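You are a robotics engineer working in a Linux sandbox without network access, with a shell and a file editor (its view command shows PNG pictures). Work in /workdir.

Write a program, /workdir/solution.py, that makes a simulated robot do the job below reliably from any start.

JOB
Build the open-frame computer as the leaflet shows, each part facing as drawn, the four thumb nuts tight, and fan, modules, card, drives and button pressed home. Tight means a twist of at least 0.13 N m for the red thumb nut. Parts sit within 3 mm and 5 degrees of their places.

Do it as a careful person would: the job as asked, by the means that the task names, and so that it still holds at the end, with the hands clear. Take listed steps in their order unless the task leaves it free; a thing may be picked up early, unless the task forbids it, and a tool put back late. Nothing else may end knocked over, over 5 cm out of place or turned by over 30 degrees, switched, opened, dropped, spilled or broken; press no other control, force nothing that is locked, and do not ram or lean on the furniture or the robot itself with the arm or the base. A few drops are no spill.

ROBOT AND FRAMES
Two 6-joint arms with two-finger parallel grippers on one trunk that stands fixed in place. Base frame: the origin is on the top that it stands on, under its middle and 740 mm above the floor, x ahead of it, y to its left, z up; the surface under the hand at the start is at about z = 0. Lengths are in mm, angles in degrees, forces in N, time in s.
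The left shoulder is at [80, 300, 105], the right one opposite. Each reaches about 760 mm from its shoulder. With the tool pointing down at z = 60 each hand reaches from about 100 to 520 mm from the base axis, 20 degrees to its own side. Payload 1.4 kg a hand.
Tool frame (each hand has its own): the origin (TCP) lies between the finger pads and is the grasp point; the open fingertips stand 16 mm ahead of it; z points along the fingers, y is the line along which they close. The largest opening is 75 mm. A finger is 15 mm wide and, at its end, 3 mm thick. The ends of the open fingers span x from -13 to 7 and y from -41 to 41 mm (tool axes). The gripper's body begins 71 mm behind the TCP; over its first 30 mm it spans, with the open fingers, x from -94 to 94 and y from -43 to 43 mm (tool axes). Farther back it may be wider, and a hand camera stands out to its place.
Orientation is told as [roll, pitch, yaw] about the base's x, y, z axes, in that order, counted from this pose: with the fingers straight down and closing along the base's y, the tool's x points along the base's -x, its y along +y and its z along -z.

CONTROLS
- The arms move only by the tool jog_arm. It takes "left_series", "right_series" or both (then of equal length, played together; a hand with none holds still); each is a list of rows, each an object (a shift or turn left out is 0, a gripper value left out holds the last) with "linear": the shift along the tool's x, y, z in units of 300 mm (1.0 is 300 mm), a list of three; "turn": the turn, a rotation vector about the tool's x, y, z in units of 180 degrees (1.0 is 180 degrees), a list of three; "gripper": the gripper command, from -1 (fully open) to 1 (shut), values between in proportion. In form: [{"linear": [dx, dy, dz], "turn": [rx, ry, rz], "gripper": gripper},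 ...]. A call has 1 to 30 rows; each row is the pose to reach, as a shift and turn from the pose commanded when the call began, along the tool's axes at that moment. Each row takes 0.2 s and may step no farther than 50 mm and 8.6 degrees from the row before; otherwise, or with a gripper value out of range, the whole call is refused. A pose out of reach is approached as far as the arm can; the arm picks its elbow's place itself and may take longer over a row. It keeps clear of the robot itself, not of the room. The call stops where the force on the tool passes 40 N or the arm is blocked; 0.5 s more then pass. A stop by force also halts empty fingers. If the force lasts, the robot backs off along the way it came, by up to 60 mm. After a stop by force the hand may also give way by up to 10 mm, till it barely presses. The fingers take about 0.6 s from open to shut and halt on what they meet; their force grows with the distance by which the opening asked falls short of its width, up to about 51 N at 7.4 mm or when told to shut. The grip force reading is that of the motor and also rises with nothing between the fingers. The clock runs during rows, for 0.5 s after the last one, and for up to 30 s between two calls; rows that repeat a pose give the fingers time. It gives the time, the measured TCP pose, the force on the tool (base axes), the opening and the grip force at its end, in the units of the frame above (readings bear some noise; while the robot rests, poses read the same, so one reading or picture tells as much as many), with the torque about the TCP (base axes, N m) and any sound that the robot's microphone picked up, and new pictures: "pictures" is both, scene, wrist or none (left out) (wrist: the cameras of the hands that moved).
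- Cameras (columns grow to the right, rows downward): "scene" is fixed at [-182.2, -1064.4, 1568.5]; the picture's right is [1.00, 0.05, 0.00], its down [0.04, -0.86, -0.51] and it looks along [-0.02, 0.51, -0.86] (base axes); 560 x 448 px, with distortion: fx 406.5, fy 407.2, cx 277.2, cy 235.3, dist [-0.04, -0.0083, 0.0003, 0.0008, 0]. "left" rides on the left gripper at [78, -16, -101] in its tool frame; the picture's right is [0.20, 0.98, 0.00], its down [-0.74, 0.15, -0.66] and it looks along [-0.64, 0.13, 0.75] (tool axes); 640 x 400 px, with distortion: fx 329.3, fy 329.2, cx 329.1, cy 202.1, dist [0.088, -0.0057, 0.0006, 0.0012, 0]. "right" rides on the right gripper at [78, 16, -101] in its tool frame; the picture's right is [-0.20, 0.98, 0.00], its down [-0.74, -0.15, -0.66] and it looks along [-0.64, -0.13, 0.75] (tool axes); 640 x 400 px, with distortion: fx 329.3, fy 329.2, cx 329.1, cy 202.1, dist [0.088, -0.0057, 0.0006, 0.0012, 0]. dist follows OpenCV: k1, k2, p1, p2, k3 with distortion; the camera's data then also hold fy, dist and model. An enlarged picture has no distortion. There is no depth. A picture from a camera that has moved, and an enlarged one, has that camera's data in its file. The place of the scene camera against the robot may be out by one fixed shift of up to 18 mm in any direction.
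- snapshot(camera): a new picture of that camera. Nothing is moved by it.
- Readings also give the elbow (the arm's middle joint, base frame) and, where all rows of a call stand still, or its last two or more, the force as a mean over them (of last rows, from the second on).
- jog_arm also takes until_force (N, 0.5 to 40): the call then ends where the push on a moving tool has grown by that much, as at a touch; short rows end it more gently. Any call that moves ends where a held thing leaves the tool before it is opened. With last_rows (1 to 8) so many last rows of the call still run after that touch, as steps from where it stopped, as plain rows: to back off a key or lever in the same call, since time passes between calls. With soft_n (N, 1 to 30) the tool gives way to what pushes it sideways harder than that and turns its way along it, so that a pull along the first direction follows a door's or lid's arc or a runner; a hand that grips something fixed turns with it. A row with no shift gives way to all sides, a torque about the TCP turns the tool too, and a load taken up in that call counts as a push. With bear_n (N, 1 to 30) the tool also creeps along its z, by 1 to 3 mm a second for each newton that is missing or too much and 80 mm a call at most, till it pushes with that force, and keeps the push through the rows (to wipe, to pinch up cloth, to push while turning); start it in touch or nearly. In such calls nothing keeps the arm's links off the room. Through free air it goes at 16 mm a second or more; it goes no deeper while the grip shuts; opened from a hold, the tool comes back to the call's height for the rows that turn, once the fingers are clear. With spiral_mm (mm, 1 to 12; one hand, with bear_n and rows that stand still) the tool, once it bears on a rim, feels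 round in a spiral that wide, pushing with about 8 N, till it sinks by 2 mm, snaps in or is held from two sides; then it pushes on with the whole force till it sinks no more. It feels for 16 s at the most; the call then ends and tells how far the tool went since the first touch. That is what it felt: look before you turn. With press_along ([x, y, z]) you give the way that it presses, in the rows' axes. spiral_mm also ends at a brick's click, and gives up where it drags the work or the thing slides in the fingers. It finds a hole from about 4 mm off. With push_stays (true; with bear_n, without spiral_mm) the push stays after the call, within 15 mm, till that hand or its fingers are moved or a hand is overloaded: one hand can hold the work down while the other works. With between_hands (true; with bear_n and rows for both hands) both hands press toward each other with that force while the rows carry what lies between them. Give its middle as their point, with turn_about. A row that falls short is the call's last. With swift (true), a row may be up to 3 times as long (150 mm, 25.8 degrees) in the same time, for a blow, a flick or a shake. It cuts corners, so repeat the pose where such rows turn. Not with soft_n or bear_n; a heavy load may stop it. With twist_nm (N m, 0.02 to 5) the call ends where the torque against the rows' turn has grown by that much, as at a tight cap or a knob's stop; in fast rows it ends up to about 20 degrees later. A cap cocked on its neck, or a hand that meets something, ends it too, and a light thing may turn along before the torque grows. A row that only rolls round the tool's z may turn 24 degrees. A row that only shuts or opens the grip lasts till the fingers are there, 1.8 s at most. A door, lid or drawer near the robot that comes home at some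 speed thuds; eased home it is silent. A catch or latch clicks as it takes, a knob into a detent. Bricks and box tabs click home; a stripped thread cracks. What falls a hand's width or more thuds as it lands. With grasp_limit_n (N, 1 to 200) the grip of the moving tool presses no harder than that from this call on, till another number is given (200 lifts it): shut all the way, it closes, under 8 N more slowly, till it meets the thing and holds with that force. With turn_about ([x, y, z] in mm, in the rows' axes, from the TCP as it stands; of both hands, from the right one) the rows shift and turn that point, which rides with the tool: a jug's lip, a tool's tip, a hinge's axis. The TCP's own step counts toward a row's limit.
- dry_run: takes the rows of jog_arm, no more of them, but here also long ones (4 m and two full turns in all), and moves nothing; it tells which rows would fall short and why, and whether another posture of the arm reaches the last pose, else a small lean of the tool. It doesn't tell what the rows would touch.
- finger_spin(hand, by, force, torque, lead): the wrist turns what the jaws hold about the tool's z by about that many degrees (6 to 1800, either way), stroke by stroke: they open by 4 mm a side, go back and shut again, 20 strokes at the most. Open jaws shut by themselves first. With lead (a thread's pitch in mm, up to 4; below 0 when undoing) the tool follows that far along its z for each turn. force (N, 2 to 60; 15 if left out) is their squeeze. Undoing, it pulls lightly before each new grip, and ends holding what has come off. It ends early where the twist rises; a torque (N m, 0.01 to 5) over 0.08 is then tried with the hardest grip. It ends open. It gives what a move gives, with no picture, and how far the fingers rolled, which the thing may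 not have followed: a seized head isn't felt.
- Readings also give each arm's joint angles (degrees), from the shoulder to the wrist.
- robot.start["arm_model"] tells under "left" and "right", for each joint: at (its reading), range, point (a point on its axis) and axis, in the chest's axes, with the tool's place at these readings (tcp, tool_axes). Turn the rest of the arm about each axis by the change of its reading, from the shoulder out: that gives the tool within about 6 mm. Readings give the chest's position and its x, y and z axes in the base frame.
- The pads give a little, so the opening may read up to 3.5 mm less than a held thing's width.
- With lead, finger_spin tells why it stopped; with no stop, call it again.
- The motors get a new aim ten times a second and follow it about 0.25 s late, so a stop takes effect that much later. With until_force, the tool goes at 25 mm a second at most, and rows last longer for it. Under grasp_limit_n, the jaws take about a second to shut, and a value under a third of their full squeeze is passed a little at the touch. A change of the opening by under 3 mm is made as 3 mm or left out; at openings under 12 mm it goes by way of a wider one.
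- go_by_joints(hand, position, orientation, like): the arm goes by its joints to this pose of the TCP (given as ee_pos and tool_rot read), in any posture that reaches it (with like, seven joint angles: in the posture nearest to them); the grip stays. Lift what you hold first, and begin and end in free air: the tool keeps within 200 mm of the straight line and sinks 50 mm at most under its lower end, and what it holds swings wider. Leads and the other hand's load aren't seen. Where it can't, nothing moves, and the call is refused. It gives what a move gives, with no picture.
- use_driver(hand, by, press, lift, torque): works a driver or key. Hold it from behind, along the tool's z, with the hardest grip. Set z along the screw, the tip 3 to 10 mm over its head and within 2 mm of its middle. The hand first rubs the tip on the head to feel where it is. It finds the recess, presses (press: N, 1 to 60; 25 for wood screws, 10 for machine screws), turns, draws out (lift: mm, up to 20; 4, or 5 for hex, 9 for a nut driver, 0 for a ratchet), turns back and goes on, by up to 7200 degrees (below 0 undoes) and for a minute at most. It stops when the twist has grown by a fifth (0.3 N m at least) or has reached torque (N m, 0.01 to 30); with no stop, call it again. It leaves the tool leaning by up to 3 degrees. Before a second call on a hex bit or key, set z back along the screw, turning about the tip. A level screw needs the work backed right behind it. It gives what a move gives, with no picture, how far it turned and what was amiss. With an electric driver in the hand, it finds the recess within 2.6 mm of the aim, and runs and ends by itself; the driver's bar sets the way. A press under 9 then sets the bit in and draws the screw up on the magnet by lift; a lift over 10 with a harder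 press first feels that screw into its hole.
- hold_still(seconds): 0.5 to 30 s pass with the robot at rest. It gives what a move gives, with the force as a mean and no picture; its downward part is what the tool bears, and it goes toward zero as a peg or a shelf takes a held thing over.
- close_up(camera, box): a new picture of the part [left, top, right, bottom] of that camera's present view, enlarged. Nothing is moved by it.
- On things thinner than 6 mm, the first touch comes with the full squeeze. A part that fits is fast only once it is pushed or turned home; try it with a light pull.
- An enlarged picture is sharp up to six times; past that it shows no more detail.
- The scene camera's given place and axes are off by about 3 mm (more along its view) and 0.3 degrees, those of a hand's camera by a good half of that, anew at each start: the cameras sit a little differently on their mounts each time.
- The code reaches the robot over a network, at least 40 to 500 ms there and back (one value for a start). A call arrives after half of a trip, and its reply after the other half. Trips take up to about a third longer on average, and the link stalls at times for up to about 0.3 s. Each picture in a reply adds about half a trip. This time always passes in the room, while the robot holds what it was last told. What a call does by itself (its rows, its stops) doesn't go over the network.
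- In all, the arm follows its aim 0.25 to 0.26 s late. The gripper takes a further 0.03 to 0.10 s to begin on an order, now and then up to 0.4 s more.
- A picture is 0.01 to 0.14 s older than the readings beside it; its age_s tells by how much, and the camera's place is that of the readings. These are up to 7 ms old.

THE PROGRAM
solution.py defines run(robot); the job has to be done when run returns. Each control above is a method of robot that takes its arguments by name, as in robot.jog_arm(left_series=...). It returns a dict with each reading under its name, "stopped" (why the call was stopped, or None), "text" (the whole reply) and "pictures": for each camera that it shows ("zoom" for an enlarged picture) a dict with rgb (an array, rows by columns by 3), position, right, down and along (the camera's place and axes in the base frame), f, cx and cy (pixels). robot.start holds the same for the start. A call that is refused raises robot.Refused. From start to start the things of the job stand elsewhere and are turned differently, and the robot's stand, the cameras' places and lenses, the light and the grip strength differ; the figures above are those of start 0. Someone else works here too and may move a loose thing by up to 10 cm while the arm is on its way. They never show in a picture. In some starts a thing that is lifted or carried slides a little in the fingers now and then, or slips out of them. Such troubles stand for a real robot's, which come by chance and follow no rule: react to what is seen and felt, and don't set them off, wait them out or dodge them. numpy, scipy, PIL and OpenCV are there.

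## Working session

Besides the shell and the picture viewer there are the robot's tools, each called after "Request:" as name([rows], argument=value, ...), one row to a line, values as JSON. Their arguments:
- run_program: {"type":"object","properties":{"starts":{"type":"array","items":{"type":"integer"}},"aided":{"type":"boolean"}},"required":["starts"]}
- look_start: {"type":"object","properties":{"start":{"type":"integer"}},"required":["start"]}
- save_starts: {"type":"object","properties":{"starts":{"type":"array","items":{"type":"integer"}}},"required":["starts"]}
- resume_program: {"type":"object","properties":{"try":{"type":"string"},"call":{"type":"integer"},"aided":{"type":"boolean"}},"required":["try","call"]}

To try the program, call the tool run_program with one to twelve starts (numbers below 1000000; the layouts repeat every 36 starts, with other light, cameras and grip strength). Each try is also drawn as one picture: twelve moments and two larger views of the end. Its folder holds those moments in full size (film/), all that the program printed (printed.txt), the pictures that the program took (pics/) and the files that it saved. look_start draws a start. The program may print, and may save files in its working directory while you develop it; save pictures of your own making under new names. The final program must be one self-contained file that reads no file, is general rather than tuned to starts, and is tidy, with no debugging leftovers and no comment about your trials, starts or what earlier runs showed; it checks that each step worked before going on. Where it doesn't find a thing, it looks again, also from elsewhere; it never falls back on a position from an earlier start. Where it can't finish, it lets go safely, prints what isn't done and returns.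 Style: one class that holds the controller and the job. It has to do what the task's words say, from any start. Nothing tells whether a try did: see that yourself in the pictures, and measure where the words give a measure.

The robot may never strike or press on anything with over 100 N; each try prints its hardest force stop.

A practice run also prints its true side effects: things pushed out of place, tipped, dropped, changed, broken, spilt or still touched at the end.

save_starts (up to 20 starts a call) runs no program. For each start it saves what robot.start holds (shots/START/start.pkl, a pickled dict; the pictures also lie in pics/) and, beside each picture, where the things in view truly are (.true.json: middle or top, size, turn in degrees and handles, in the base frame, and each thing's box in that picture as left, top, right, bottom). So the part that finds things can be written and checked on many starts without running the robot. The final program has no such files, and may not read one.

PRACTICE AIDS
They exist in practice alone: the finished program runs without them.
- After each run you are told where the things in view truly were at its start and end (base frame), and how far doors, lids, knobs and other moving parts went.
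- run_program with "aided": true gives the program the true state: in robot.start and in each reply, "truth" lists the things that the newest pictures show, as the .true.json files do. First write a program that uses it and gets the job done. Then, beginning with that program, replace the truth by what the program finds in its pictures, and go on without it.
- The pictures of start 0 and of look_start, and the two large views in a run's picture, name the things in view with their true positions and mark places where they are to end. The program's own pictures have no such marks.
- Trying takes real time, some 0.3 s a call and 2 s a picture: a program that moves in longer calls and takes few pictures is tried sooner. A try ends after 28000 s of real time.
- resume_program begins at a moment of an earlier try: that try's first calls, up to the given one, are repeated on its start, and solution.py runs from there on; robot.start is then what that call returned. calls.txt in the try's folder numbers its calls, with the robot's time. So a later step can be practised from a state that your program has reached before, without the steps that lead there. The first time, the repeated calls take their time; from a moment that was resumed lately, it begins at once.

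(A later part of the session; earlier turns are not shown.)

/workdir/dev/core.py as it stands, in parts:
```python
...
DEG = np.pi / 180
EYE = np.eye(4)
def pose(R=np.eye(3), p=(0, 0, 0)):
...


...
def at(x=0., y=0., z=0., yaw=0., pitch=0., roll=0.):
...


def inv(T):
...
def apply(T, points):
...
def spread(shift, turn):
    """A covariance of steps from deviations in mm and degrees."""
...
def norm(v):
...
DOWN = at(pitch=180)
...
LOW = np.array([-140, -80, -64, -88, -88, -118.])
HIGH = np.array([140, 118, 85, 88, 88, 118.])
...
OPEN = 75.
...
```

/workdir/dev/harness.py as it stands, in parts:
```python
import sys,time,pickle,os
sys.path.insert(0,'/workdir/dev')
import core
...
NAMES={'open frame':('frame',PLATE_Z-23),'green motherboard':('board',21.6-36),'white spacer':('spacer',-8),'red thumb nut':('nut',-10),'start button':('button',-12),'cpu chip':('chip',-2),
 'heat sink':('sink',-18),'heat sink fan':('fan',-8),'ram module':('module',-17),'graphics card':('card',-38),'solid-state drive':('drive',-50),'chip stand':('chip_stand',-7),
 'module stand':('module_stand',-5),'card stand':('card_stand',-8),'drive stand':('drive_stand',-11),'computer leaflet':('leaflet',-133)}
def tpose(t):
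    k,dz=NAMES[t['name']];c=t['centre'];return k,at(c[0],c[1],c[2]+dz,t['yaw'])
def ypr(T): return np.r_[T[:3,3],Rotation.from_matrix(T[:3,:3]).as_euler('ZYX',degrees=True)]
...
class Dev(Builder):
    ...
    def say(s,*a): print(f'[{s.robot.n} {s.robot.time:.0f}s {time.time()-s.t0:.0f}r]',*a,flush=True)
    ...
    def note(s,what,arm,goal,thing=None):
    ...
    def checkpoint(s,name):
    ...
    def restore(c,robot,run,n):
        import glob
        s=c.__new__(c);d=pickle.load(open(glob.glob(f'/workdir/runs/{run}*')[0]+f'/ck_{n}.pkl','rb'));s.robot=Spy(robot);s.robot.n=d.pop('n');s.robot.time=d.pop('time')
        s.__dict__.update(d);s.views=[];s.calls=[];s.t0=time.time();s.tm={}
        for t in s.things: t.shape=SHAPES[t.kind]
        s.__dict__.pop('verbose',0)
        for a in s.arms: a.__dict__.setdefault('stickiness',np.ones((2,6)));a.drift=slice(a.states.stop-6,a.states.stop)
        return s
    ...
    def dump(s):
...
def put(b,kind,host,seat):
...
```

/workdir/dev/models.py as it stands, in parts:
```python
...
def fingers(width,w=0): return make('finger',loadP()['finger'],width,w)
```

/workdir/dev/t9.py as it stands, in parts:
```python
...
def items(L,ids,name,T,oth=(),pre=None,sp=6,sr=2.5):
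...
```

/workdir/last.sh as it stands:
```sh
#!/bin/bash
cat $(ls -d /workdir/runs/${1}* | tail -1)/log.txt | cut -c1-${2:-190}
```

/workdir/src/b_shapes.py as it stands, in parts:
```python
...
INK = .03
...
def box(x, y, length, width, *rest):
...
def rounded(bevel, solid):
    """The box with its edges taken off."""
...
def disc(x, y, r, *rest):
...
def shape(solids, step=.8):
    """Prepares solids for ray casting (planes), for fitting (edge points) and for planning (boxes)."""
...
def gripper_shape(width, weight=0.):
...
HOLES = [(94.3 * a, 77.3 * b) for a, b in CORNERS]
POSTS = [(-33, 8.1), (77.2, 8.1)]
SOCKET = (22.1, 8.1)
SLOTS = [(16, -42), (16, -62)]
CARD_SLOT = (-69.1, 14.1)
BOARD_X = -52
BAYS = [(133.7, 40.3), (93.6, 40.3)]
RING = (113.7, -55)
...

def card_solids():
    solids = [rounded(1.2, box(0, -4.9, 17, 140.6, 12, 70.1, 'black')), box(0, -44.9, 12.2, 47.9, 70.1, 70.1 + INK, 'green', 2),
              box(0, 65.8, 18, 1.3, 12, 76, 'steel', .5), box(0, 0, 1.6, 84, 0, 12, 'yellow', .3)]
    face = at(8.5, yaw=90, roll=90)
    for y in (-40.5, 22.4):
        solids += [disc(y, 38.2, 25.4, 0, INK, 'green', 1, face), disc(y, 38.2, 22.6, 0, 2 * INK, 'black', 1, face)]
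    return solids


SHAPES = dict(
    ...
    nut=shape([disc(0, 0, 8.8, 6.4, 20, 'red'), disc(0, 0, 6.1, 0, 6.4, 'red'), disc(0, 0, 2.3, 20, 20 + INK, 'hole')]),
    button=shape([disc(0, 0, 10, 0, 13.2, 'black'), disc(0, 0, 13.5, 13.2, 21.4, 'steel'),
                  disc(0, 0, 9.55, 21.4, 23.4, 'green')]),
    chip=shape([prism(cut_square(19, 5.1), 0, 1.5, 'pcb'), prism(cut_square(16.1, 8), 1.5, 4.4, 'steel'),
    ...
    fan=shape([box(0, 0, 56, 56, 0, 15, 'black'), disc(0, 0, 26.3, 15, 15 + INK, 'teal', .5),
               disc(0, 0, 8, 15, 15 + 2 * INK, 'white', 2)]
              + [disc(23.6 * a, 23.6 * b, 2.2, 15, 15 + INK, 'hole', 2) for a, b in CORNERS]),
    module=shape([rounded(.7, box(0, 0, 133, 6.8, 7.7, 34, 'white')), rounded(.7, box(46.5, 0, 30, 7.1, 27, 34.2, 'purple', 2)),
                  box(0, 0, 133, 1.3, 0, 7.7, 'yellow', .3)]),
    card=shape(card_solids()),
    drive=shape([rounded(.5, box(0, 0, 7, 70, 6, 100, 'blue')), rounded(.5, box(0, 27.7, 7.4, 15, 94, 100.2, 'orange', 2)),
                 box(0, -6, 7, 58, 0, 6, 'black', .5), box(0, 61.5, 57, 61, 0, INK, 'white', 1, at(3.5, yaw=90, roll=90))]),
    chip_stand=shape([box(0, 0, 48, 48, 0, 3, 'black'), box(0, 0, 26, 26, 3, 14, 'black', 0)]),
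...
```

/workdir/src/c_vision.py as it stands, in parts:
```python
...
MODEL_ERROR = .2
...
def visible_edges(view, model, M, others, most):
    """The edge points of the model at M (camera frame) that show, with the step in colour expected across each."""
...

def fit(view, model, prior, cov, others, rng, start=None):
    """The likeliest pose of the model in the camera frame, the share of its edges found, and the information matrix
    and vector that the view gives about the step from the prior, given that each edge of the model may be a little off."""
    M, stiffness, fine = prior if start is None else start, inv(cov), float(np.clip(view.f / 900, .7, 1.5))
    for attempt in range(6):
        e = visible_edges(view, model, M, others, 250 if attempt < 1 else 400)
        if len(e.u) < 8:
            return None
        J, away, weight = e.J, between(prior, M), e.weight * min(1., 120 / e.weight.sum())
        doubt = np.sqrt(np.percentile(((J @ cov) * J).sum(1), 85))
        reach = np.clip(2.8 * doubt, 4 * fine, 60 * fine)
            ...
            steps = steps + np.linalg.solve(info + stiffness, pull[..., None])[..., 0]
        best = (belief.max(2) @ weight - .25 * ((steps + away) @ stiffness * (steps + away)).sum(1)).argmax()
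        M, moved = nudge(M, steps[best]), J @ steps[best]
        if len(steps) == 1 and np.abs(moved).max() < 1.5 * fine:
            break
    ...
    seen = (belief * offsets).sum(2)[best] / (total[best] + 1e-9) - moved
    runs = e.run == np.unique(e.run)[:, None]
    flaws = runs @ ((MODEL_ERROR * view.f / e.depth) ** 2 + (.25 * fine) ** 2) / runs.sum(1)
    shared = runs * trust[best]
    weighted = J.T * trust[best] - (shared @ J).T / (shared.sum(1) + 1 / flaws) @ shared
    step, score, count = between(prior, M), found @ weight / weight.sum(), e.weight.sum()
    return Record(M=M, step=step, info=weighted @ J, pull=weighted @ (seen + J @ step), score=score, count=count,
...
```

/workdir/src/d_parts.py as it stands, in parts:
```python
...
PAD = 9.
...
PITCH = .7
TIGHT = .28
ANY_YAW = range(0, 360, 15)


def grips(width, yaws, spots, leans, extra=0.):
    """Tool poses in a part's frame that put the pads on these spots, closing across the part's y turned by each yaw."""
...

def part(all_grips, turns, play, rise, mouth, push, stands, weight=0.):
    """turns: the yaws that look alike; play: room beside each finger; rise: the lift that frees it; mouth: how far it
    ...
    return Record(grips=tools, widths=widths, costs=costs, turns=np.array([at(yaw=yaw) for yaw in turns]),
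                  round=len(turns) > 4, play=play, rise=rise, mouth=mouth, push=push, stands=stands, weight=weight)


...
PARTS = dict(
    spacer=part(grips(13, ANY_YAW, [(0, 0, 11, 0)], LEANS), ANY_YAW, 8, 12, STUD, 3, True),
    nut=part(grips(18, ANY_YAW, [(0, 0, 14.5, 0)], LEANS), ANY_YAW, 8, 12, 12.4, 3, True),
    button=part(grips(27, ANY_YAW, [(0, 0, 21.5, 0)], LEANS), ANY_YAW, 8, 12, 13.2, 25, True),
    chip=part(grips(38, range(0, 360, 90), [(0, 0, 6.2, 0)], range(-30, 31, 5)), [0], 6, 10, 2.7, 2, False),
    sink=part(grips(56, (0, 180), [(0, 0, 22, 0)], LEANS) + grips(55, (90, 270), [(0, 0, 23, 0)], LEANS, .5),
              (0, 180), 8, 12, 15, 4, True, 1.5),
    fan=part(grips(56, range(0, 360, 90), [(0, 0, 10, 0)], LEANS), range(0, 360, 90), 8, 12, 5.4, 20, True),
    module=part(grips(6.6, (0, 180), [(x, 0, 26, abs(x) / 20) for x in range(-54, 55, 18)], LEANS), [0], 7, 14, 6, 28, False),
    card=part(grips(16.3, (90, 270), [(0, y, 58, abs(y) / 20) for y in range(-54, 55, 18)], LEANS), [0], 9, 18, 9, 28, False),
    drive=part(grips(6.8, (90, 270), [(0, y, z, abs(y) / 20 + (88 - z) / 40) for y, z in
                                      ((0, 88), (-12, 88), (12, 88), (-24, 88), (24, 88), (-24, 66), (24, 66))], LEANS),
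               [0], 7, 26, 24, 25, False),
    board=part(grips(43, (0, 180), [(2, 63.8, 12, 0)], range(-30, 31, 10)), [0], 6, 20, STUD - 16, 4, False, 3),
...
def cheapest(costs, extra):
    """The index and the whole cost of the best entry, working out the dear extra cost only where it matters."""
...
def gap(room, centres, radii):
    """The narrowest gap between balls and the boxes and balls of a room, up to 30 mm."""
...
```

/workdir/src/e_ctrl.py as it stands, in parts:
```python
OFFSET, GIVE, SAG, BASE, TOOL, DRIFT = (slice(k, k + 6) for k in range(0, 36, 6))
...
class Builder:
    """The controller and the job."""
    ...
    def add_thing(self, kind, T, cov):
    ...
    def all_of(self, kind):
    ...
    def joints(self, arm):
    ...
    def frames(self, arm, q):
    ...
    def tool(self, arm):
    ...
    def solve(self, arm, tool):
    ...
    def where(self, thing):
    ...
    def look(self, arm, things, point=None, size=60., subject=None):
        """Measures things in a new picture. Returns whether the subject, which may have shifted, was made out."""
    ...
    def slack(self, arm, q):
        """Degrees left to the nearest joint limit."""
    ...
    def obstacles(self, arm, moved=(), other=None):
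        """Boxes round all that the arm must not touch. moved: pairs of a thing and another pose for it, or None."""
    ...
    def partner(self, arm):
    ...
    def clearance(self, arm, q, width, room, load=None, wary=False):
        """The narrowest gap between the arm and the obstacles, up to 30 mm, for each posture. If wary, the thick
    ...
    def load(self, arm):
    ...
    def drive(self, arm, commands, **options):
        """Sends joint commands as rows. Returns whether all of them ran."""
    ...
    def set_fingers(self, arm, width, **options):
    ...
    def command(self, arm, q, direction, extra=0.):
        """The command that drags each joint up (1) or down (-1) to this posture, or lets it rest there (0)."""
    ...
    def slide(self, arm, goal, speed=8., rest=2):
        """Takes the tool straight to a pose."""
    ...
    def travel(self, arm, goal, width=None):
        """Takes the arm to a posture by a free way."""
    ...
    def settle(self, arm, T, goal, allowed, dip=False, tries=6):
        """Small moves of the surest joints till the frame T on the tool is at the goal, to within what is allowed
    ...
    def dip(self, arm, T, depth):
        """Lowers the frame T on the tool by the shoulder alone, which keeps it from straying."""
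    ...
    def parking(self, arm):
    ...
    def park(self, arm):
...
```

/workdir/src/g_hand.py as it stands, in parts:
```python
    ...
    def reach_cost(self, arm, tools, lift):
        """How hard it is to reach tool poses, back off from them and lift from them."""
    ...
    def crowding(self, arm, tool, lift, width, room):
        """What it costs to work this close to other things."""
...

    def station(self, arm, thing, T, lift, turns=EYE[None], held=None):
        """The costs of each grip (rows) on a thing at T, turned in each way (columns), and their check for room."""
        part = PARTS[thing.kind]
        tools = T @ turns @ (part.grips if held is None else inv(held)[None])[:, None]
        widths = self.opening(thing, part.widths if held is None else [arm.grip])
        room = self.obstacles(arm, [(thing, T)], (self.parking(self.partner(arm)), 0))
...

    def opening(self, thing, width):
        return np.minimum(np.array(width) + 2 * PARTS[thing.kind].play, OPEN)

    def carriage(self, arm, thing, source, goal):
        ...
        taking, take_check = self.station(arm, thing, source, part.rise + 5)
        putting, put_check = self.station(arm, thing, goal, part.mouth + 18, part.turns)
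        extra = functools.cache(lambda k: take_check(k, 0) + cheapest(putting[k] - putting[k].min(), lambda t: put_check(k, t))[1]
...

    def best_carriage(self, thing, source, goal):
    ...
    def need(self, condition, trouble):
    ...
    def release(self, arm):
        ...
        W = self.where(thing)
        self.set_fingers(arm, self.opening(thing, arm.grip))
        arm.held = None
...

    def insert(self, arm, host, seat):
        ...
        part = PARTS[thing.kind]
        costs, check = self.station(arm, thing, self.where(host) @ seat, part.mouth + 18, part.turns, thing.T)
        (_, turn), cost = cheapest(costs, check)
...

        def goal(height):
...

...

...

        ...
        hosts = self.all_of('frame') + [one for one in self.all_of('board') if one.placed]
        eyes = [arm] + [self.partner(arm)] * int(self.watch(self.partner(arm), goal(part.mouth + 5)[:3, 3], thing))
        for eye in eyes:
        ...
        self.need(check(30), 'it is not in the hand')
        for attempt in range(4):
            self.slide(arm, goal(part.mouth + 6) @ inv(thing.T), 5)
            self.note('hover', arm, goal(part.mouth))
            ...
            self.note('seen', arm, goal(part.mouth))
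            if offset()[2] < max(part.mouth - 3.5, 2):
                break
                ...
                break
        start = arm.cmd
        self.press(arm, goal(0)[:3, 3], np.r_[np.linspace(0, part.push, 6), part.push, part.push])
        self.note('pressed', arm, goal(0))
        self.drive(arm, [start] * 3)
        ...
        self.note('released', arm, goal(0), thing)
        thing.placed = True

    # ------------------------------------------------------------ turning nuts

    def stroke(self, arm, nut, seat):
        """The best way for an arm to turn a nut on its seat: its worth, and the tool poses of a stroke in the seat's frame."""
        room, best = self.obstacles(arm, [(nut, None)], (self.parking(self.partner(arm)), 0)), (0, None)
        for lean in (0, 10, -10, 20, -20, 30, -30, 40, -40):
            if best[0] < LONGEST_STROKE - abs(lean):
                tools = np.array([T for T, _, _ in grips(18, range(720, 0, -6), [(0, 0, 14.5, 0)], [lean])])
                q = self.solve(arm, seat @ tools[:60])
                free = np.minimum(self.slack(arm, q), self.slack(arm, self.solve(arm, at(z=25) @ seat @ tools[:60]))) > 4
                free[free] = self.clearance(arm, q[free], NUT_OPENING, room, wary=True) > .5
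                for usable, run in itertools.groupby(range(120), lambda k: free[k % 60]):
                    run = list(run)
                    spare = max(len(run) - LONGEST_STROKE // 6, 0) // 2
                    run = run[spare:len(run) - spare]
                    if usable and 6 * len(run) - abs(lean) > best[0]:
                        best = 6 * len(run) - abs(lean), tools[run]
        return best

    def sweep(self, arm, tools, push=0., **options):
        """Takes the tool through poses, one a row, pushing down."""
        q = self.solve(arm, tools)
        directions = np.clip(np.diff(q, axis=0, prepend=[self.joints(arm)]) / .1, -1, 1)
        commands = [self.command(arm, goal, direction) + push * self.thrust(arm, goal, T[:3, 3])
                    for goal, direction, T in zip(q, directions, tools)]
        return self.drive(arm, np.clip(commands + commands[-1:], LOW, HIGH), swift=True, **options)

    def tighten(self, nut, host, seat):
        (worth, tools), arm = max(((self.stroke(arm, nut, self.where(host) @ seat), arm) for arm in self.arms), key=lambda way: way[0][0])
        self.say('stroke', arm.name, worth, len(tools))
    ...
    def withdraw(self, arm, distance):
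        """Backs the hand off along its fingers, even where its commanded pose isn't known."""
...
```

View /tmp/m.png

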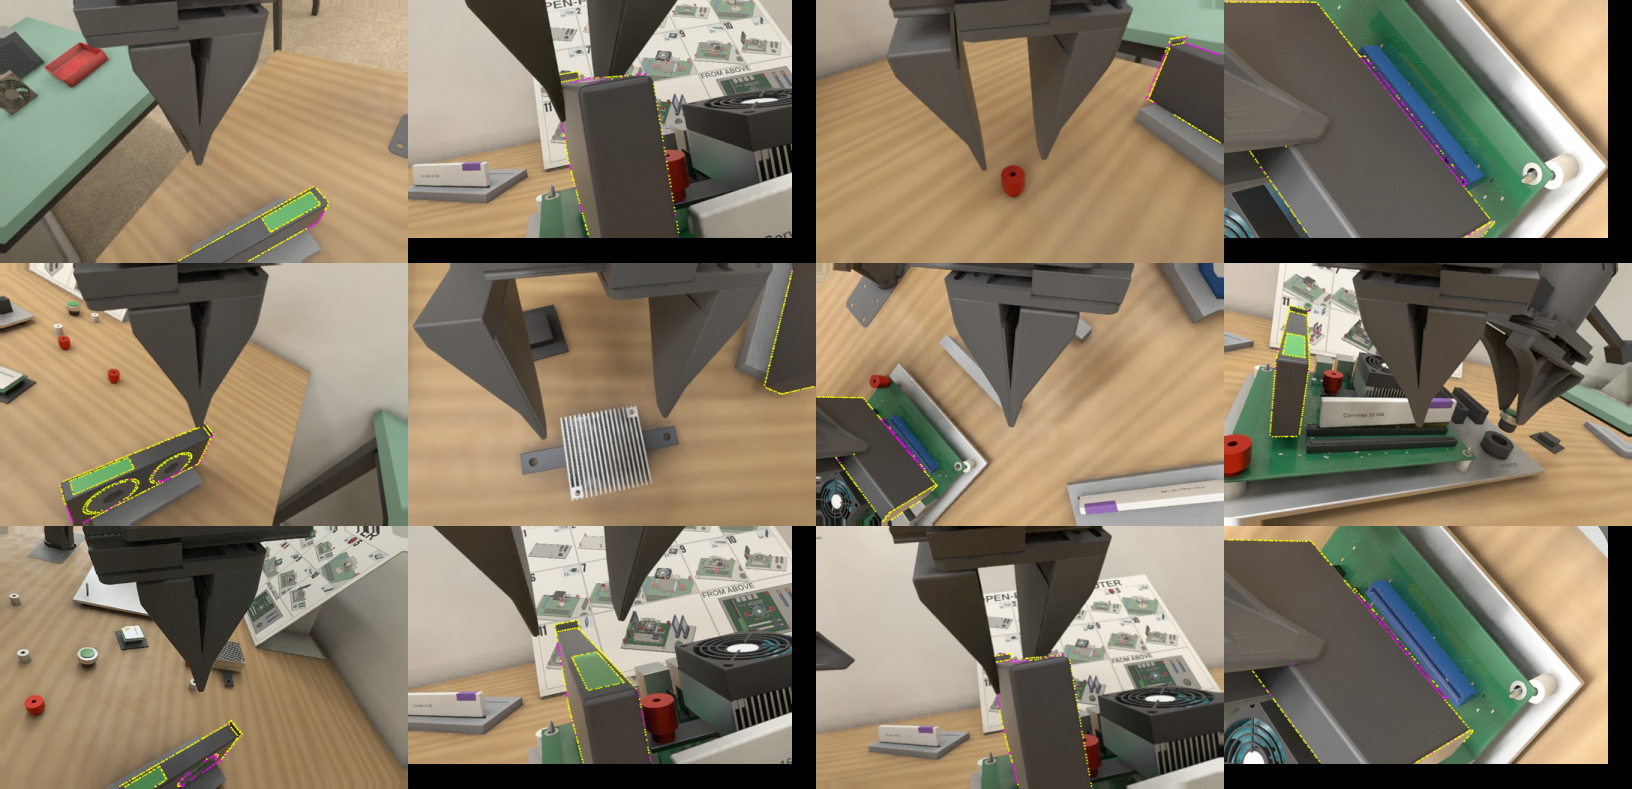

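```bash
cd /workdir; cat > ed.py <<'E'
def sub(p,*pairs):
    p='/workdir/'+p;s=open(p).read()
    for a,b in pairs:
        assert s.count(a)==1,(p,a,s.count(a));s=s.replace(a,b)
    open(p,'w').write(s)
def method(p,name,new):
    """replace the method/function `name` by new text"""
    import re
    p='/workdir/'+p;s=open(p).read();m=re.search(r'^( *)def '+name+r'\(',s,re.M);ind=m.group(1)
    e=re.search(r'^ {0,%d}\S'%len(ind),s[s.index('\n',m.start())+1:],re.M);end=len(s) if e is None else s.index('\n',m.start())+1+e.start()
    tail=s[m.start():end];gap=tail[len(tail.rstrip('\n')):]
    open(p,'w').write(s[:m.start()]+(new.strip('\n')+gap if new else '')+s[end:])
E
python - <<'E'
from ed import *
method('src/b_shapes.py','card_solids','''
def card_solids():
    solids = [rounded(1.4, box(0, -3.75, 17.8, 142.5, 11.4, 70.5, 'black')), box(0, .5, 1.6, 85, 0, 11.4, 'yellow', 0),
              box(0, -44.2, 12.3, 48.3, 70.5, 70.5 + INK, 'green', 2), box(0, 68.1, 17.8, 1.3, 11.6, 76, 'steel', .5)]
    face = at(8.9, yaw=90, roll=90)
    for y in (-40, 22.5):
        solids += [disc(y, 39.4, 25.25, 0, INK, 'green', 1, face), disc(y, 39.4, 22.6, 0, 2 * INK, 'black', 1, face)]
    return solids
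''')
sub('src/b_shapes.py',
("""shape([rounded(.7, box(0, 0, 133, 6.8, 7.7, 34, 'white')), rounded(.7, box(46.5, 0, 30, 7.1, 27, 34.2, 'purple', 2)),
                  box(0, 0, 133, 1.3, 0, 7.7, 'yellow', .3)])""","""shape([box(0, 0, 133, 6.55, 8.4, 34, 'white'), box(46.6, 0, 30, 6.9, 26.8, 34.3, 'purple', 2),
                  box(0, 0, 133, 1.3, 0, 8.4, 'yellow', .3)])"""),
("""shape([rounded(.5, box(0, 0, 7, 70, 6, 100, 'blue')), rounded(.5, box(0, 27.7, 7.4, 15, 94, 100.2, 'orange', 2)),
                 box(0, -6, 7, 58, 0, 6, 'black', .5), box(0, 61.5, 57, 61, 0, INK, 'white', 1, at(3.5, yaw=90, roll=90))])""",
"""shape([box(0, 0, 6.75, 70, 6, 100, 'blue'), box(0, 27.6, 7.4, 15.4, 94.5, 100.3, 'orange', 2),
                 box(0, -6, 6.75, 58, 0, 6, 'black', .5), box(0, 61.7, 56.4, 61, 0, INK, 'white', 1, at(3.38, yaw=90, roll=90))])"""),
("disc(0, 0, 8, 15, 15 + 2 * INK, 'white', 2)]","disc(0, 0, 7.5, 15, 15 + 2 * INK, 'white', 0)]"),
("""disc(0, 0, 10, 0, 13.2, 'black'), disc(0, 0, 13.5, 13.2, 21.4, 'steel'),
                  disc(0, 0, 9.55, 21.4, 23.4, 'green')""","""disc(0, 0, 10.05, 0, 13.1, 'black'), disc(0, 0, 13.5, 13.1, 21.2, 'steel'),
                  disc(0, 0, 9.5, 21.2, 23.2, 'green')"""),
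)
sub('src/c_vision.py',
('''    runs = e.run == np.unique(e.run)[:, None]
    flaws = runs @ ((MODEL_ERROR * view.f / e.depth) ** 2 + (.25 * fine) ** 2) / runs.sum(1)
    shared = runs * trust[best]
    weighted = J.T * trust[best] - (shared @ J).T / (shared.sum(1) + 1 / flaws) @ shared
''','''    weighted = weighted_slopes(view, e, trust[best])
'''),
('''def fit(view''','''def weighted_slopes(view, e, trust):
    """Turns the edge points' offsets into information about the pose, given that each edge of the model is a little off."""
    runs = e.run == np.unique(e.run)[:, None]
    flaws = runs @ ((MODEL_ERROR * view.f / e.depth) ** 2 + .05) / runs.sum(1)
    shared = runs * trust
    return e.J.T * trust - (shared @ e.J).T / (shared.sum(1) + 1 / flaws) @ shared


def fit(view'''),
("from the prior, given that each edge of the model may be a little off.","from the prior."),
)
method('src/e_ctrl.py','watch','''
    def insight(self, arm, tool, thing):
        """The information about a held thing that a close view would give with the arm's tool at this pose."""
        camera, holder = tool @ arm.mount, thing.holder
        M = inv(camera) @ self.where(thing)
        f = np.clip(320 * M[2, 3] / (thing.shape.radius + 15), 330, 1950)
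        view = Record(f=f, centre=[320, 200] - f * M[:2, 3] / max(M[2, 3], 1), up=camera[2, :3],
                      valid=np.pad(np.ones((400, 640), bool), 1))
        others = [(gripper_shape(arm.width), tool), (gripper_shape(holder.width), self.tool(holder))]
        others += [(one.shape, one.T) for one in self.things if one.placed]
        e = visible_edges(view, thing.shape, M, [(model, inv(camera) @ T) for model, T in others], 100)
        return weighted_slopes(view, e, e.weight / 2) @ e.J

    def watch(self, arm, point, thing, allowed):
        """Puts the arm's camera where it best sees what the other arm holds over a point, if it can."""
        other, room = self.partner(arm), self.obstacles(arm, [(thing, None)])
        bearing = np.arctan2(*(point - arm.home[:3, 3])[1::-1]) / DEG
        q = self.rng.uniform([bearing - 60, -50, -40, -70, -60, -100], [bearing + 60, 50, 60, 75, 60, 100], (12000, 6))
        tools = self.frames(arm, q)[:, 6]
        cameras = tools @ arm.mount
        distance = norm(point - cameras[:, :3, 3])
        sight = (point - cameras[:, :3, 3]) / distance[:, None]
        seen, first = np.einsum('ni,nij->nj', sight, cameras[:, :3, :3]), point - (self.tool(other) @ other.mount)[:3, 3]
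        usable = ((self.slack(arm, q) > 6) & (np.abs(seen[:, 0]) < .5) & (seen[:, 2] > 0)
                  & (seen[:, 1] > -.42) & (seen[:, 1] < .6 * np.abs(seen[:, 0]) - .25)
                  & (sight[:, 2] < -.22) & (norm(tools[:, :2, 3] - point[:2]) > 170) & (tools[:, 2, 3] > 70))
        costs = distance / 150 + sight[:, 2] ** 2 + norm(q - self.joints(arm)) / 300
        aslant = 3 * (sight @ first / norm(first)) ** 2 + 2 * (sight[:, :2] @ first[:2] / norm(first[:2])) ** 2
        known, options = self.insight(other, self.tool(other), thing) + inv(spread(3, 3)), []
        for k in sorted(np.flatnonzero(usable), key=lambda k: costs[k] + aslant[k]):
            if len(options) < 16 and self.clearance(arm, q[k], arm.width, room)[0] > 28:
                line = point - sight[k] * np.geomspace(7, distance[k], 50)[:, None]
                hidden = np.clip(3 - gap(room, line, .08 * norm(line - point)), 0, 8)
                doubt = np.sqrt(np.diag(inv(known + self.insight(arm, tools[k], thing))) / np.diag(allowed))
                options.append((costs[k] + aslant[k] / 3 + hidden / 2 + 2 * norm(doubt), k))
        return any(self.travel(arm, q[k]) for _, k in sorted(options)[:2])
''')
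sub('src/d_parts.py',
("stands, weight=0.):","stands, weight=0., top=0.):"),
("""whether it can be put down on the table.\"\"\"""","""whether it can be put down on the table; top: the
    height at which a part that snaps in is pressed home.\"\"\""""),
("stands=stands, weight=weight)","stands=stands, weight=weight, top=top)"),
("8, 12, 13.2, 25, True)","8, 12, 13.2, 28, True, 0, 23.2)"),
("8, 12, 5.4, 20, True)","8, 12, 5.4, 25, True, .4, 15)"),
("7, 14, 6, 28, False)","7, 14, 7.2, 28, False, .3, 34)"),
("grips(16.3,","grips(18,"),("9, 18, 9, 28, False)","9, 18, 10, 28, False, 2.2, 70.5)"),
("7, 26, 24, 25, False)","7, 26, 24, 28, False, .7, 100)"),
)
sub('src/g_hand.py',
("widths = self.opening(thing, part.widths if held is None else [arm.grip])","widths = self.opening(thing, part.widths if held is None else [arm.grip], putting)"),
("turns=EYE[None], held=None):","putting=False, held=None):"),
("        tools = T @ turns @ (","        tools = T @ (part.turns if putting else EYE[None]) @ ("),
("""    def opening(self, thing, width):
        return np.minimum(np.array(width) + 2 * PARTS[thing.kind].play, OPEN)""","""    def opening(self, thing, width, putting=False):
        return np.minimum(np.array(width) + 2 * (3.5 if putting else PARTS[thing.kind].play), OPEN)"""),
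("part.mouth + 18, part.turns)","part.mouth + 18, True)"),
("part.mouth + 18, part.turns, thing.T)","part.mouth + 18, True, thing.T)"),
("self.set_fingers(arm, self.opening(thing, arm.grip))","self.set_fingers(arm, self.opening(thing, arm.grip, True))"),
("goal(part.mouth + 5)[:3, 3], thing))","goal(part.mouth + 5)[:3, 3], thing,\n                                                            spread(allowed[:3], allowed[3:])))"),
("        for attempt in range(4):\n","        self.snapped = False\n        for attempt in range(4):\n"),
("max(part.mouth - 3.5, 2)","max(part.mouth - 2.5, 2)"),
("""        start = arm.cmd
        self.press(arm, goal(0)[:3, 3], np.r_[np.linspace(0, part.push, 6), part.push, part.push])
""","""        start, lever = arm.cmd, norm(apply(inv(thing.T), (0, 0, PAD))[:2])
        self.press(arm, goal(0)[:3, 3], min(part.push, PIVOT_TORQUE / lever))
"""),
("""        thing.placed = True
""","""        thing.placed = True
        if part.top and not self.snapped:
            self.press_home(thing, host, seat)

    def press_home(self, thing, host, seat):
        \"\"\"Presses on a thing with shut fingers.\"\"\"
        tips = np.array([at(0, 0, PARTS[thing.kind].top + 4, yaw, lean) @ DOWN @ at(z=-16)
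                         for yaw in range(0, 360, 45) for lean in range(-40, 41, 10)])
        tools, hosts = self.where(thing) @ tips, self.all_of('frame') + self.all_of('board')
        rooms = [self.obstacles(arm, (), (self.parking(self.partner(arm)), 0)) for arm in self.arms]
        costs = np.array([self.reach_cost(arm, tools, 10) + 8 * (1 + tools[:, 2, 2]) for arm in self.arms])
        (side, k), cost = cheapest(costs, lambda side, k: self.crowding(self.arms[side], tools[k], 0, 0, rooms[side]))
        self.need(cost < np.inf, 'it cannot be pressed home')
        arm = self.arms[side]
        self.park(self.partner(arm))
        self.set_fingers(arm, 0)
        self.need(self.travel(arm, self.solve(arm, tools[k] @ at(z=-25))), 'no way to it')
        for back in (8, 0):
            self.look(arm, hosts + [thing], apply(self.where(thing), thing.shape.middle), 2 * thing.shape.radius + 50, thing)
            self.slide(arm, self.where(thing) @ tips[k] @ at(z=-back), 5)
        self.settle(arm, at(z=16), self.where(thing) @ tips[k] @ at(z=16), [.8, .8, 1.5, 3, 3, 5])
        self.dip(arm, at(z=16), 7)
        start = arm.cmd
        self.press(arm, apply(self.tool(arm), (0, 0, 16)), 32)
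        self.note('tip', arm, self.where(host) @ seat, thing)
        self.drive(arm, [start] * 3)
        self.withdraw(arm, 25)
        self.cov[thing.states, thing.states] += spread([1, 1, 3], 1.5)
        self.look(arm, hosts + [thing], apply(self.where(thing), thing.shape.middle), 2 * thing.shape.radius + 50, thing)
        self.note('home', arm, self.where(host) @ seat, thing)
"""),
)
method('src/g_hand.py','press','''
    def press(self, arm, point, force):
        """Adds a growing downward push at a point of the room to the present command."""
        thrust = force * self.thrust(arm, self.joints(arm), point)
        return self.drive(arm, [np.clip(arm.cmd + min(step / 6, 1) * thrust, LOW, HIGH) for step in range(1, 10)])
''')
sub('src/d_parts.py',("TIGHT = .28\n","TIGHT = .28\nPIVOT_TORQUE = 300.\n"))
sub('dev/harness.py',("return k,at(c[0],c[1],c[2]+dz,t['yaw'])","return k,at(c[0],c[1],c[2]+dz,t['yaw'])@at(y=2.9*(k=='card'))"),
("        s.__dict__.pop('verbose',0)\n","        s.__dict__.pop('verbose',0);s.snapped=False\n        if run<'033':\n            for t in s.all_of('card'): t.T=t.T@at(y=2.9)\n"),
("'computer leaflet':","'motherboard rest':('board_stand',-10),'computer leaflet':"))
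E
./mk.sh; cat > solution.py <<'E'
import sys; sys.path.insert(0,'/workdir/dev')
from harness import *
def run(robot):
    b=Dev.restore(robot,'032_start21',1030);b.cheat=True;b.verbose=0
    try:
        fr=b.all_of('frame')[0];bo=b.all_of('board')[0]
        for kind,host,S in [('module',bo,at(*p,0)) for p in SLOTS]+[('card',bo,at(*CARD_SLOT,0)),('button',fr,at(*RING,3))]+[('drive',fr,at(*p,0)) for p in BAYS[::-1]]:
            try: t=put(b,kind,host,S);b.checkpoint(kind)
            except RuntimeError as e:
                b.say('FAIL',kind,e)
                if any(a.held for a in b.arms): break
    finally: b.dump()
E
cat > feas.py <<'E'
import sys,glob,json;sys.path.insert(0,'/workdir/dev')
from harness import *
class Fake:
    def __init__(s,n): s.start=pickle.load(open(f'/workdir/shots/{n}/start.pkl','rb'))
def world(n,seed=None):
    b=Builder(Fake(n));rng=np.random.default_rng(n if seed is None else seed)
    for f in glob.glob(f'/workdir/shots/{n}/pics/*.true.json'):
        J=json.load(open(f));J=J if isinstance(J,list) else J['things']
        for t in J:
            if t['name'] in NAMES:
                k,T=tpose(t)
                if not any(o.kind==k and norm(o.T[:2,3]-T[:2,3])<5 for o in b.things): b.add_thing(k,T,spread(1,1))
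    for a in b.arms: a.errors[OFFSET]=rng.normal(size=6)*[1,1.5,2,2.5,2,3];a.read=a.cmd=b.parking(a);a.width=0
    return b
if __name__=='__main__':
  for n in map(int,sys.argv[1:]):
    b=world(n);fr=b.all_of('frame')[0];bo=b.all_of('board')[0];out=[]
    from collections import Counter
    c=Counter(t.kind for t in b.things);miss={k:v-c[k] for k,v in dict(spacer=4,nut=4,module=2,drive=2,card=1,chip=1,sink=1,fan=1,button=1,leaflet=1).items() if c[k]<v}
    B=at(BOARD_X,0,17.6)
    steps=[('spacer',at(BOARD_X+x,y,0)) for x,y in HOLES]+[('board',B)]+[('nut',B@at(*p)) for p in HOLES[:2]]+[('chip',B@at(*SOCKET,3)),('sink',B@at(*SOCKET,7.4))]+[('nut',B@at(*p,13.7)) for p in POSTS]+[('fan',B@at(*SOCKET,37))]+[('module',B@at(*p)) for p in SLOTS]+[('card',B@at(*CARD_SLOT)),('button',at(*RING,3))]+[('drive',at(*p)) for p in BAYS[::-1]]
    for kind,S in steps:
        G=fr.T@S;loose=[t for t in b.all_of(kind) if not t.placed]
        if not loose: continue
        ways=[(*b.best_carriage(t,t.T,G),t) for t in loose];c,k,arm,t=min(ways,key=lambda w:w[0]);s=f'{kind[:3]}:{arm.name[0]}{c:.0f}'
        if c==np.inf:
            P=PARTS[kind];take=[cheapest(*(lambda c,f:(c+P.costs[:,None],f))(*b.station(a,t,t.T,P.rise+5)))[1] for a in b.arms];putc=[cheapest(*(lambda c,f:(c+P.costs[:,None],f))(*b.station(a,t,G,P.mouth+18,True)))[1] for a in b.arms]
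            f=lambda v:''.join(x for x,y in zip('LR',v) if y<np.inf) or '!!'
            s=f'[{kind[:3].upper()} {f(take)}>{f(putc)}]'
        t.T=G;t.placed=True
        if kind=='nut': s+='/%d'%max(b.stroke(a,t,G)[0] for a in b.arms)
        out.append(s)
    print(n,ypr(fr.T)[[0,1,3]].round(),miss or '',' '.join(out),flush=True)
E
nohup python feas.py $(seq 0 35) > /tmp/feas.txt 2>&1 &
sleep 20; cat /tmp/feas.txt
```

```text
0 [ 342. -252.  -88.] {'spacer': 3, 'nut': 2, 'leaflet': 1} spa:r1 boa:r2 nut:r1/210 nut:r1/204 chi:r2 sin:r2 fan:r10 mod:l4 mod:l4 [CAR !!>LR] but:r1 [DRI L>R] [DRI L>R]
```

Request:
resume_program(try="032_start21", call=1030, aided=true)

```text
start 21: the program ran to its end; ended at 2115 s after 239 calls; force stops 0; side effects: oc card is still touched; picture: runs/033_start21/film.png
truly, at the start (base frame, mm): open frame middle [304.0, 52.0, 23.0], turned -88.0 degrees; green motherboard middle [305.0, 353.0, 36.0], turned -89.0 degrees; white spacer middle [496.0, -165.0, 8.0], turned 57.0 degrees; white spacer middle [415.0, -162.0, 8.0], turned 138.0 degrees; red thumb nut middle [393.0, -204.0, 10.0], turned -73.0 degrees; red thumb nut middle [389.0, -319.0, 10.0], turned -37.0 degrees; heat sink fan middle [272.0, 607.0, 8.0], turned 88.0 degrees; ram module middle [529.0, 335.0, 21.0], turned -121.0 degrees; ram module middle [562.0, 315.0, 21.0], turned -121.0 degrees; graphics card middle [280.0, -466.0, 42.0], turned -117.0 degrees; solid-state drive middle [409.0, 527.0, 54.0], turned -111.0 degrees; solid-state drive middle [423.0, 565.0, 54.0], turned -111.0 degrees; start button middle [483.0, -120.0, 12.0], turned 91.0 degrees; module stand middle [546.0, 325.0, 5.0], turned -121.0 degrees; card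 stand middle [283.0, -469.0, 8.0], turned -117.0 degrees; drive stand middle [416.0, 546.0, 11.0], turned -111.0 degrees
truly, at the end (base frame, mm): open frame middle [303.0, 52.0, 23.0], turned -88.0 degrees; green motherboard middle [301.0, 104.0, 48.0], turned -88.0 degrees; heat sink middle [310.0, 83.0, 59.0], turned -88.0 degrees; red thumb nut middle [382.0, 12.0, 44.0], turned -167.0 degrees; red thumb nut middle [312.0, 28.0, 58.0], turned 42.0 degrees; heat sink fan middle [310.0, 83.0, 79.0], turned 1.0 degrees; ram module middle [234.0, 86.0, 55.0], turned -88.0 degrees; ram module middle [259.0, 87.0, 58.0], turned -88.0 degrees; graphics card middle [282.0, -467.0, 66.0], turned -117.0 degrees; start button middle [483.0, -120.0, 12.0], turned 91.0 degrees; card stand middle [283.0, -469.0, 8.0], turned -117.0 degrees; chip stand middle [283.0, -230.0, 7.0], turned -76.0 degrees; motherboard rest middle [305.0, 353.0, 10.0], turned -89.0 degrees; drive stand middle [416.0, 546.0, 11.0], turned -111.0 degrees; module stand middle [547.0, 324.0, 5.0], turned -121.0 degrees
```

```bash
cd /workdir; ./last.sh 033 170 | grep -v "# .*heard"
```

```text
[1030 1779s 0r] PLAN module [(6.14, 84, 'left'), (5.91, 84, 'left')] 0.1 [54.  0. 35.  0. -0.  0.]
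[1045 1806s 9r] picked [-0.74  0.1  -0.05 -0.11 -0.44  0.03] 5.9
[1055 1832s 31r]   hover module [ 0.22  0.88  7.29  0.07 -0.14  0.08] F [0.1, 0.6, -1.2] w 5.9 v7
[1060 1834s 38r]   settled module [ 1.32  0.64  7.53 -0.03 -0.34 -0.27] F [-0.2, -0.4, -1.4] w 5.9 v11
[1061 1838s 40r]   dipped module [-1.42 -0.14 -1.29 -0.93  1.64 -0.33] F [-2.0, 1.8, 4.3] w 5.9 v11
[1063 1838s 42r]   seen module [-1.2  -0.03 -1.84 -1.02  1.68 -0.33] F [-2.0, 1.8, 4.3] w 5.9 v13
[1064 1841s 44r]   hover module [-0.85  0.7   5.91  0.13 -0.11  0.26] F [1.1, -1.4, 0.1] w 5.9 v13
[1085 1864s 68r]   settled module [ 1.33  0.92  5.3   0.24 -0.33  0.45] F [0.1, -0.3, -0.4] w 5.9 v21
[1086 1866s 70r]   dipped module [-1.1  -0.72 -0.78 -0.55  1.52  0.21] F [-1.8, 2.6, 3.3] w 5.9 v21
[1088 1866s 72r]   seen module [-0.99 -0.2  -0.77 -0.61  1.52  0.24] F [-1.8, 2.6, 3.3] w 5.9 v23
[1089 1869s 74r]   hover module [ 0.23  0.08  6.25 -0.07 -0.26  0.19] F [0.9, -1.2, -0.1] w 5.9 v23
[1106 1887s 96r]   settled module [ 1.07  0.78  6.49  0.1  -0.32  0.13] F [-0.9, 1.5, -2.0] w 5.9 v31
[1107 1889s 97r]   dipped module [ 0.36  0.43  0.55 -0.57  0.78  0.11] F [-2.3, 3.2, 5.8] w 5.9 v31
[1109 1889s 100r]   seen module [ 0.99  0.2   0.51 -0.56  0.76  0.05] F [-2.3, 3.2, 5.8] w 5.9 v33
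[1110 1892s 101r]   hover module [ 0.16  0.24  4.44 -0.13  0.15  0.08] F [1.3, -0.6, -0.8] w 5.9 v33
[1127 1908s 121r]   settled module [ 1.52  0.25  4.88 -0.03  0.05 -0.03] F [-0.1, -0.7, -0.7] w 5.9 v41
[1128 1911s 123r]   dipped module [-1.63 -0.11 -1.89 -0.79  1.77 -0.04] F [-2.4, 2.2, 2.7] w 5.9 v41
[1130 1911s 126r]   seen module [-1.11 -0.04 -1.96 -0.8   1.76 -0.09] F [-2.4, 2.2, 2.7] w 5.9 v43
[1131 1914s 127r]   down module [-1.17  0.13  4.66  0.26 -0.06 -0.05] F [3.1, -3.4, 3.7] w 5.9 v43
[1132 1916s 129r]   pressed module [-1.34  0.57  3.8   0.5  -0.23  0.06] F [1.6, -2.9, 9.6] w 5.9 v43
[1135 1917s 133r]   seen module [-0.99  0.04  4.14  0.33 -0.19 -0.09] F [2.1, -3.3, 1.5] w 5.9 v45
[1139 1922s 137r]   released module [ 4.59 -1.47  5.58  1.04 -0.24 -0.59] F [0.8, -1.3, 0.8] w 13.9 v47
[1151 1950s 148r]   tip module [ 1.45 -0.15  5.08  1.17 -0.07 -0.16] F [-2.5, -2.7, 9.0] w 0.0 v49
[1154 1953s 150r]   home module [ 1.44 -0.14  5.08  1.17 -0.07 -0.16] F [0.1, 0.6, -0.7] w 0.0 v50
[1154 1953s 150r] truth [array([ 15.61, -45.67,   6.18,  -0.04])] est [ 17.44 -42.14   5.08  -0.16  -0.07   1.17] host z 33.849764479199905
[1154 1953s 150r] CHECKPOINT module
[1154 1953s 150r] PLAN module [(6.65, 84, 'left')] 0.0 [54.  0. 35.  0. -0.  0.]
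[1168 1973s 158r] picked [-1.66  0.12 -1.33  0.04 -0.37  0.21] 5.8
[1179 1999s 181r]   hover module [-0.56 -0.39  6.16 -0.06 -0.1   0.12] F [-0.9, 0.2, -1.1] w 5.8 v58
[1184 2002s 188r]   settled module [ 1.12  0.38  5.96  0.15 -0.38 -0.18] F [-0.3, -0.7, -0.4] w 5.8 v62
[1185 2005s 190r]   dipped module [-1.81  0.42 -1.56 -0.59  1.36 -0.19] F [-1.2, 2.3, 3.4] w 5.8 v62
[1187 2005s 193r]   seen module [-1.04  1.25 -2.    0.37  1.   -0.97] F [-1.2, 2.3, 3.4] w 5.8 v64
[1188 2008s 195r]   hover module [ 0.32  0.32  4.08  0.12  0.26 -0.08] F [0.0, -0.1, -1.0] w 5.8 v64
[1202 2022s 214r]   settled module [ 1.12  0.82  5.07 -0.31  0.58 -0.19] F [-0.5, -0.8, -0.5] w 5.8 v72
[1203 2024s 215r]   dipped module [-1.57  0.92 -1.58 -0.9   2.22 -0.24] F [-1.4, 1.6, 5.1] w 5.8 v72
[1205 2024s 219r]   seen module [-0.96  0.44 -1.74 -0.96  2.26 -0.37] F [-1.4, 1.6, 5.1] w 5.8 v74
[1206 2027s 221r]   hover module [-0.35  0.72  4.86  0.27 -0.1   0.31] F [-0.1, -0.3, 0.0] w 5.8 v74
[1208 2027s 223r]   settled module [ 0.83  0.49  5.13  0.19 -0.12  0.1 ] F [-0.1, -0.3, 0.0] w 5.8 v76
[1209 2030s 225r]   dipped module [-1.76  0.46 -1.94 -0.57  1.73 -0.03] F [-1.6, 2.8, 5.7] w 5.8 v76
[1211 2030s 228r]   seen module [-1.16  1.34 -2.16  0.28  1.45 -0.76] F [-1.6, 2.8, 5.7] w 5.8 v78
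[1212 2034s 230r]   hover module [-2.31  0.54  5.36  0.12  0.04  0.11] F [0.3, -0.2, -1.2] w 5.8 v78
[1226 2047s 246r]   settled module [ 1.35  0.18  4.8  -1.03 -0.37 -0.26] F [-0.1, -0.4, -0.3] w 5.8 v84
[1227 2051s 248r]   dipped module [-1.55  0.72 -1.52 -1.38  1.14 -0.43] F [-0.7, 0.7, 3.9] w 5.8 v84
[1229 2051s 251r]   seen module [-1.06  0.39 -1.46 -1.49  1.17 -0.49] F [-0.7, 0.7, 3.9] w 5.8 v86
[1230 2053s 252r]   down module [-0.61  0.17  5.18  0.3  -0.12 -0.26] F [1.7, -4.4, 4.7] w 5.8 v86
[1231 2056s 254r]   pressed module [-0.24 -0.08  4.18  0.71 -0.29 -0.29] F [1.6, -3.6, 8.9] w 5.8 v86
[1234 2057s 258r]   seen module [-0.77  0.35  4.89  0.66 -0.16 -0.2 ] F [1.8, -3.5, 3.8] w 5.8 v88
[1238 2062s 262r]   released module [-1.06  0.47  4.99  0.54  0.18 -0.11] F [-1.4, 1.3, -1.0] w 13.7 v90
[1252 2089s 270r]   tip module [-1.21  0.51  4.85  0.87  0.17  0.01] F [-1.8, -1.4, 15.6] w 0.0 v92
[1255 2093s 274r]   home module [ 1.14 -3.83 14.89 13.28  0.54  0.27] F [-0.4, 0.2, -0.5] w 0.0 v93
[1255 2093s 274r] truth [array([ 15.82, -67.69,   4.15,  -0.04]), array([ 15.71, -42.67,   7.15,  -0.04])] est [ 17.14 -65.83  14.89   0.33   0.5   13.28] host z 33.86980
[1255 2093s 274r] CHECKPOINT module
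[1255 2093s 274r] PLAN card [(5.29, 40, 'right')] 0.0 [ -0.    -6.89  66.29  90.   -50.     0.  ]
[1269 2114s 282r] FAIL card it is not in the hand
[1269 2114s 282r] times {'go_by_joints': 5, 'jog_arm': 137, 'snapshot': 5, 'close_up': 56, 'route': 4, 'fit': 67}
```

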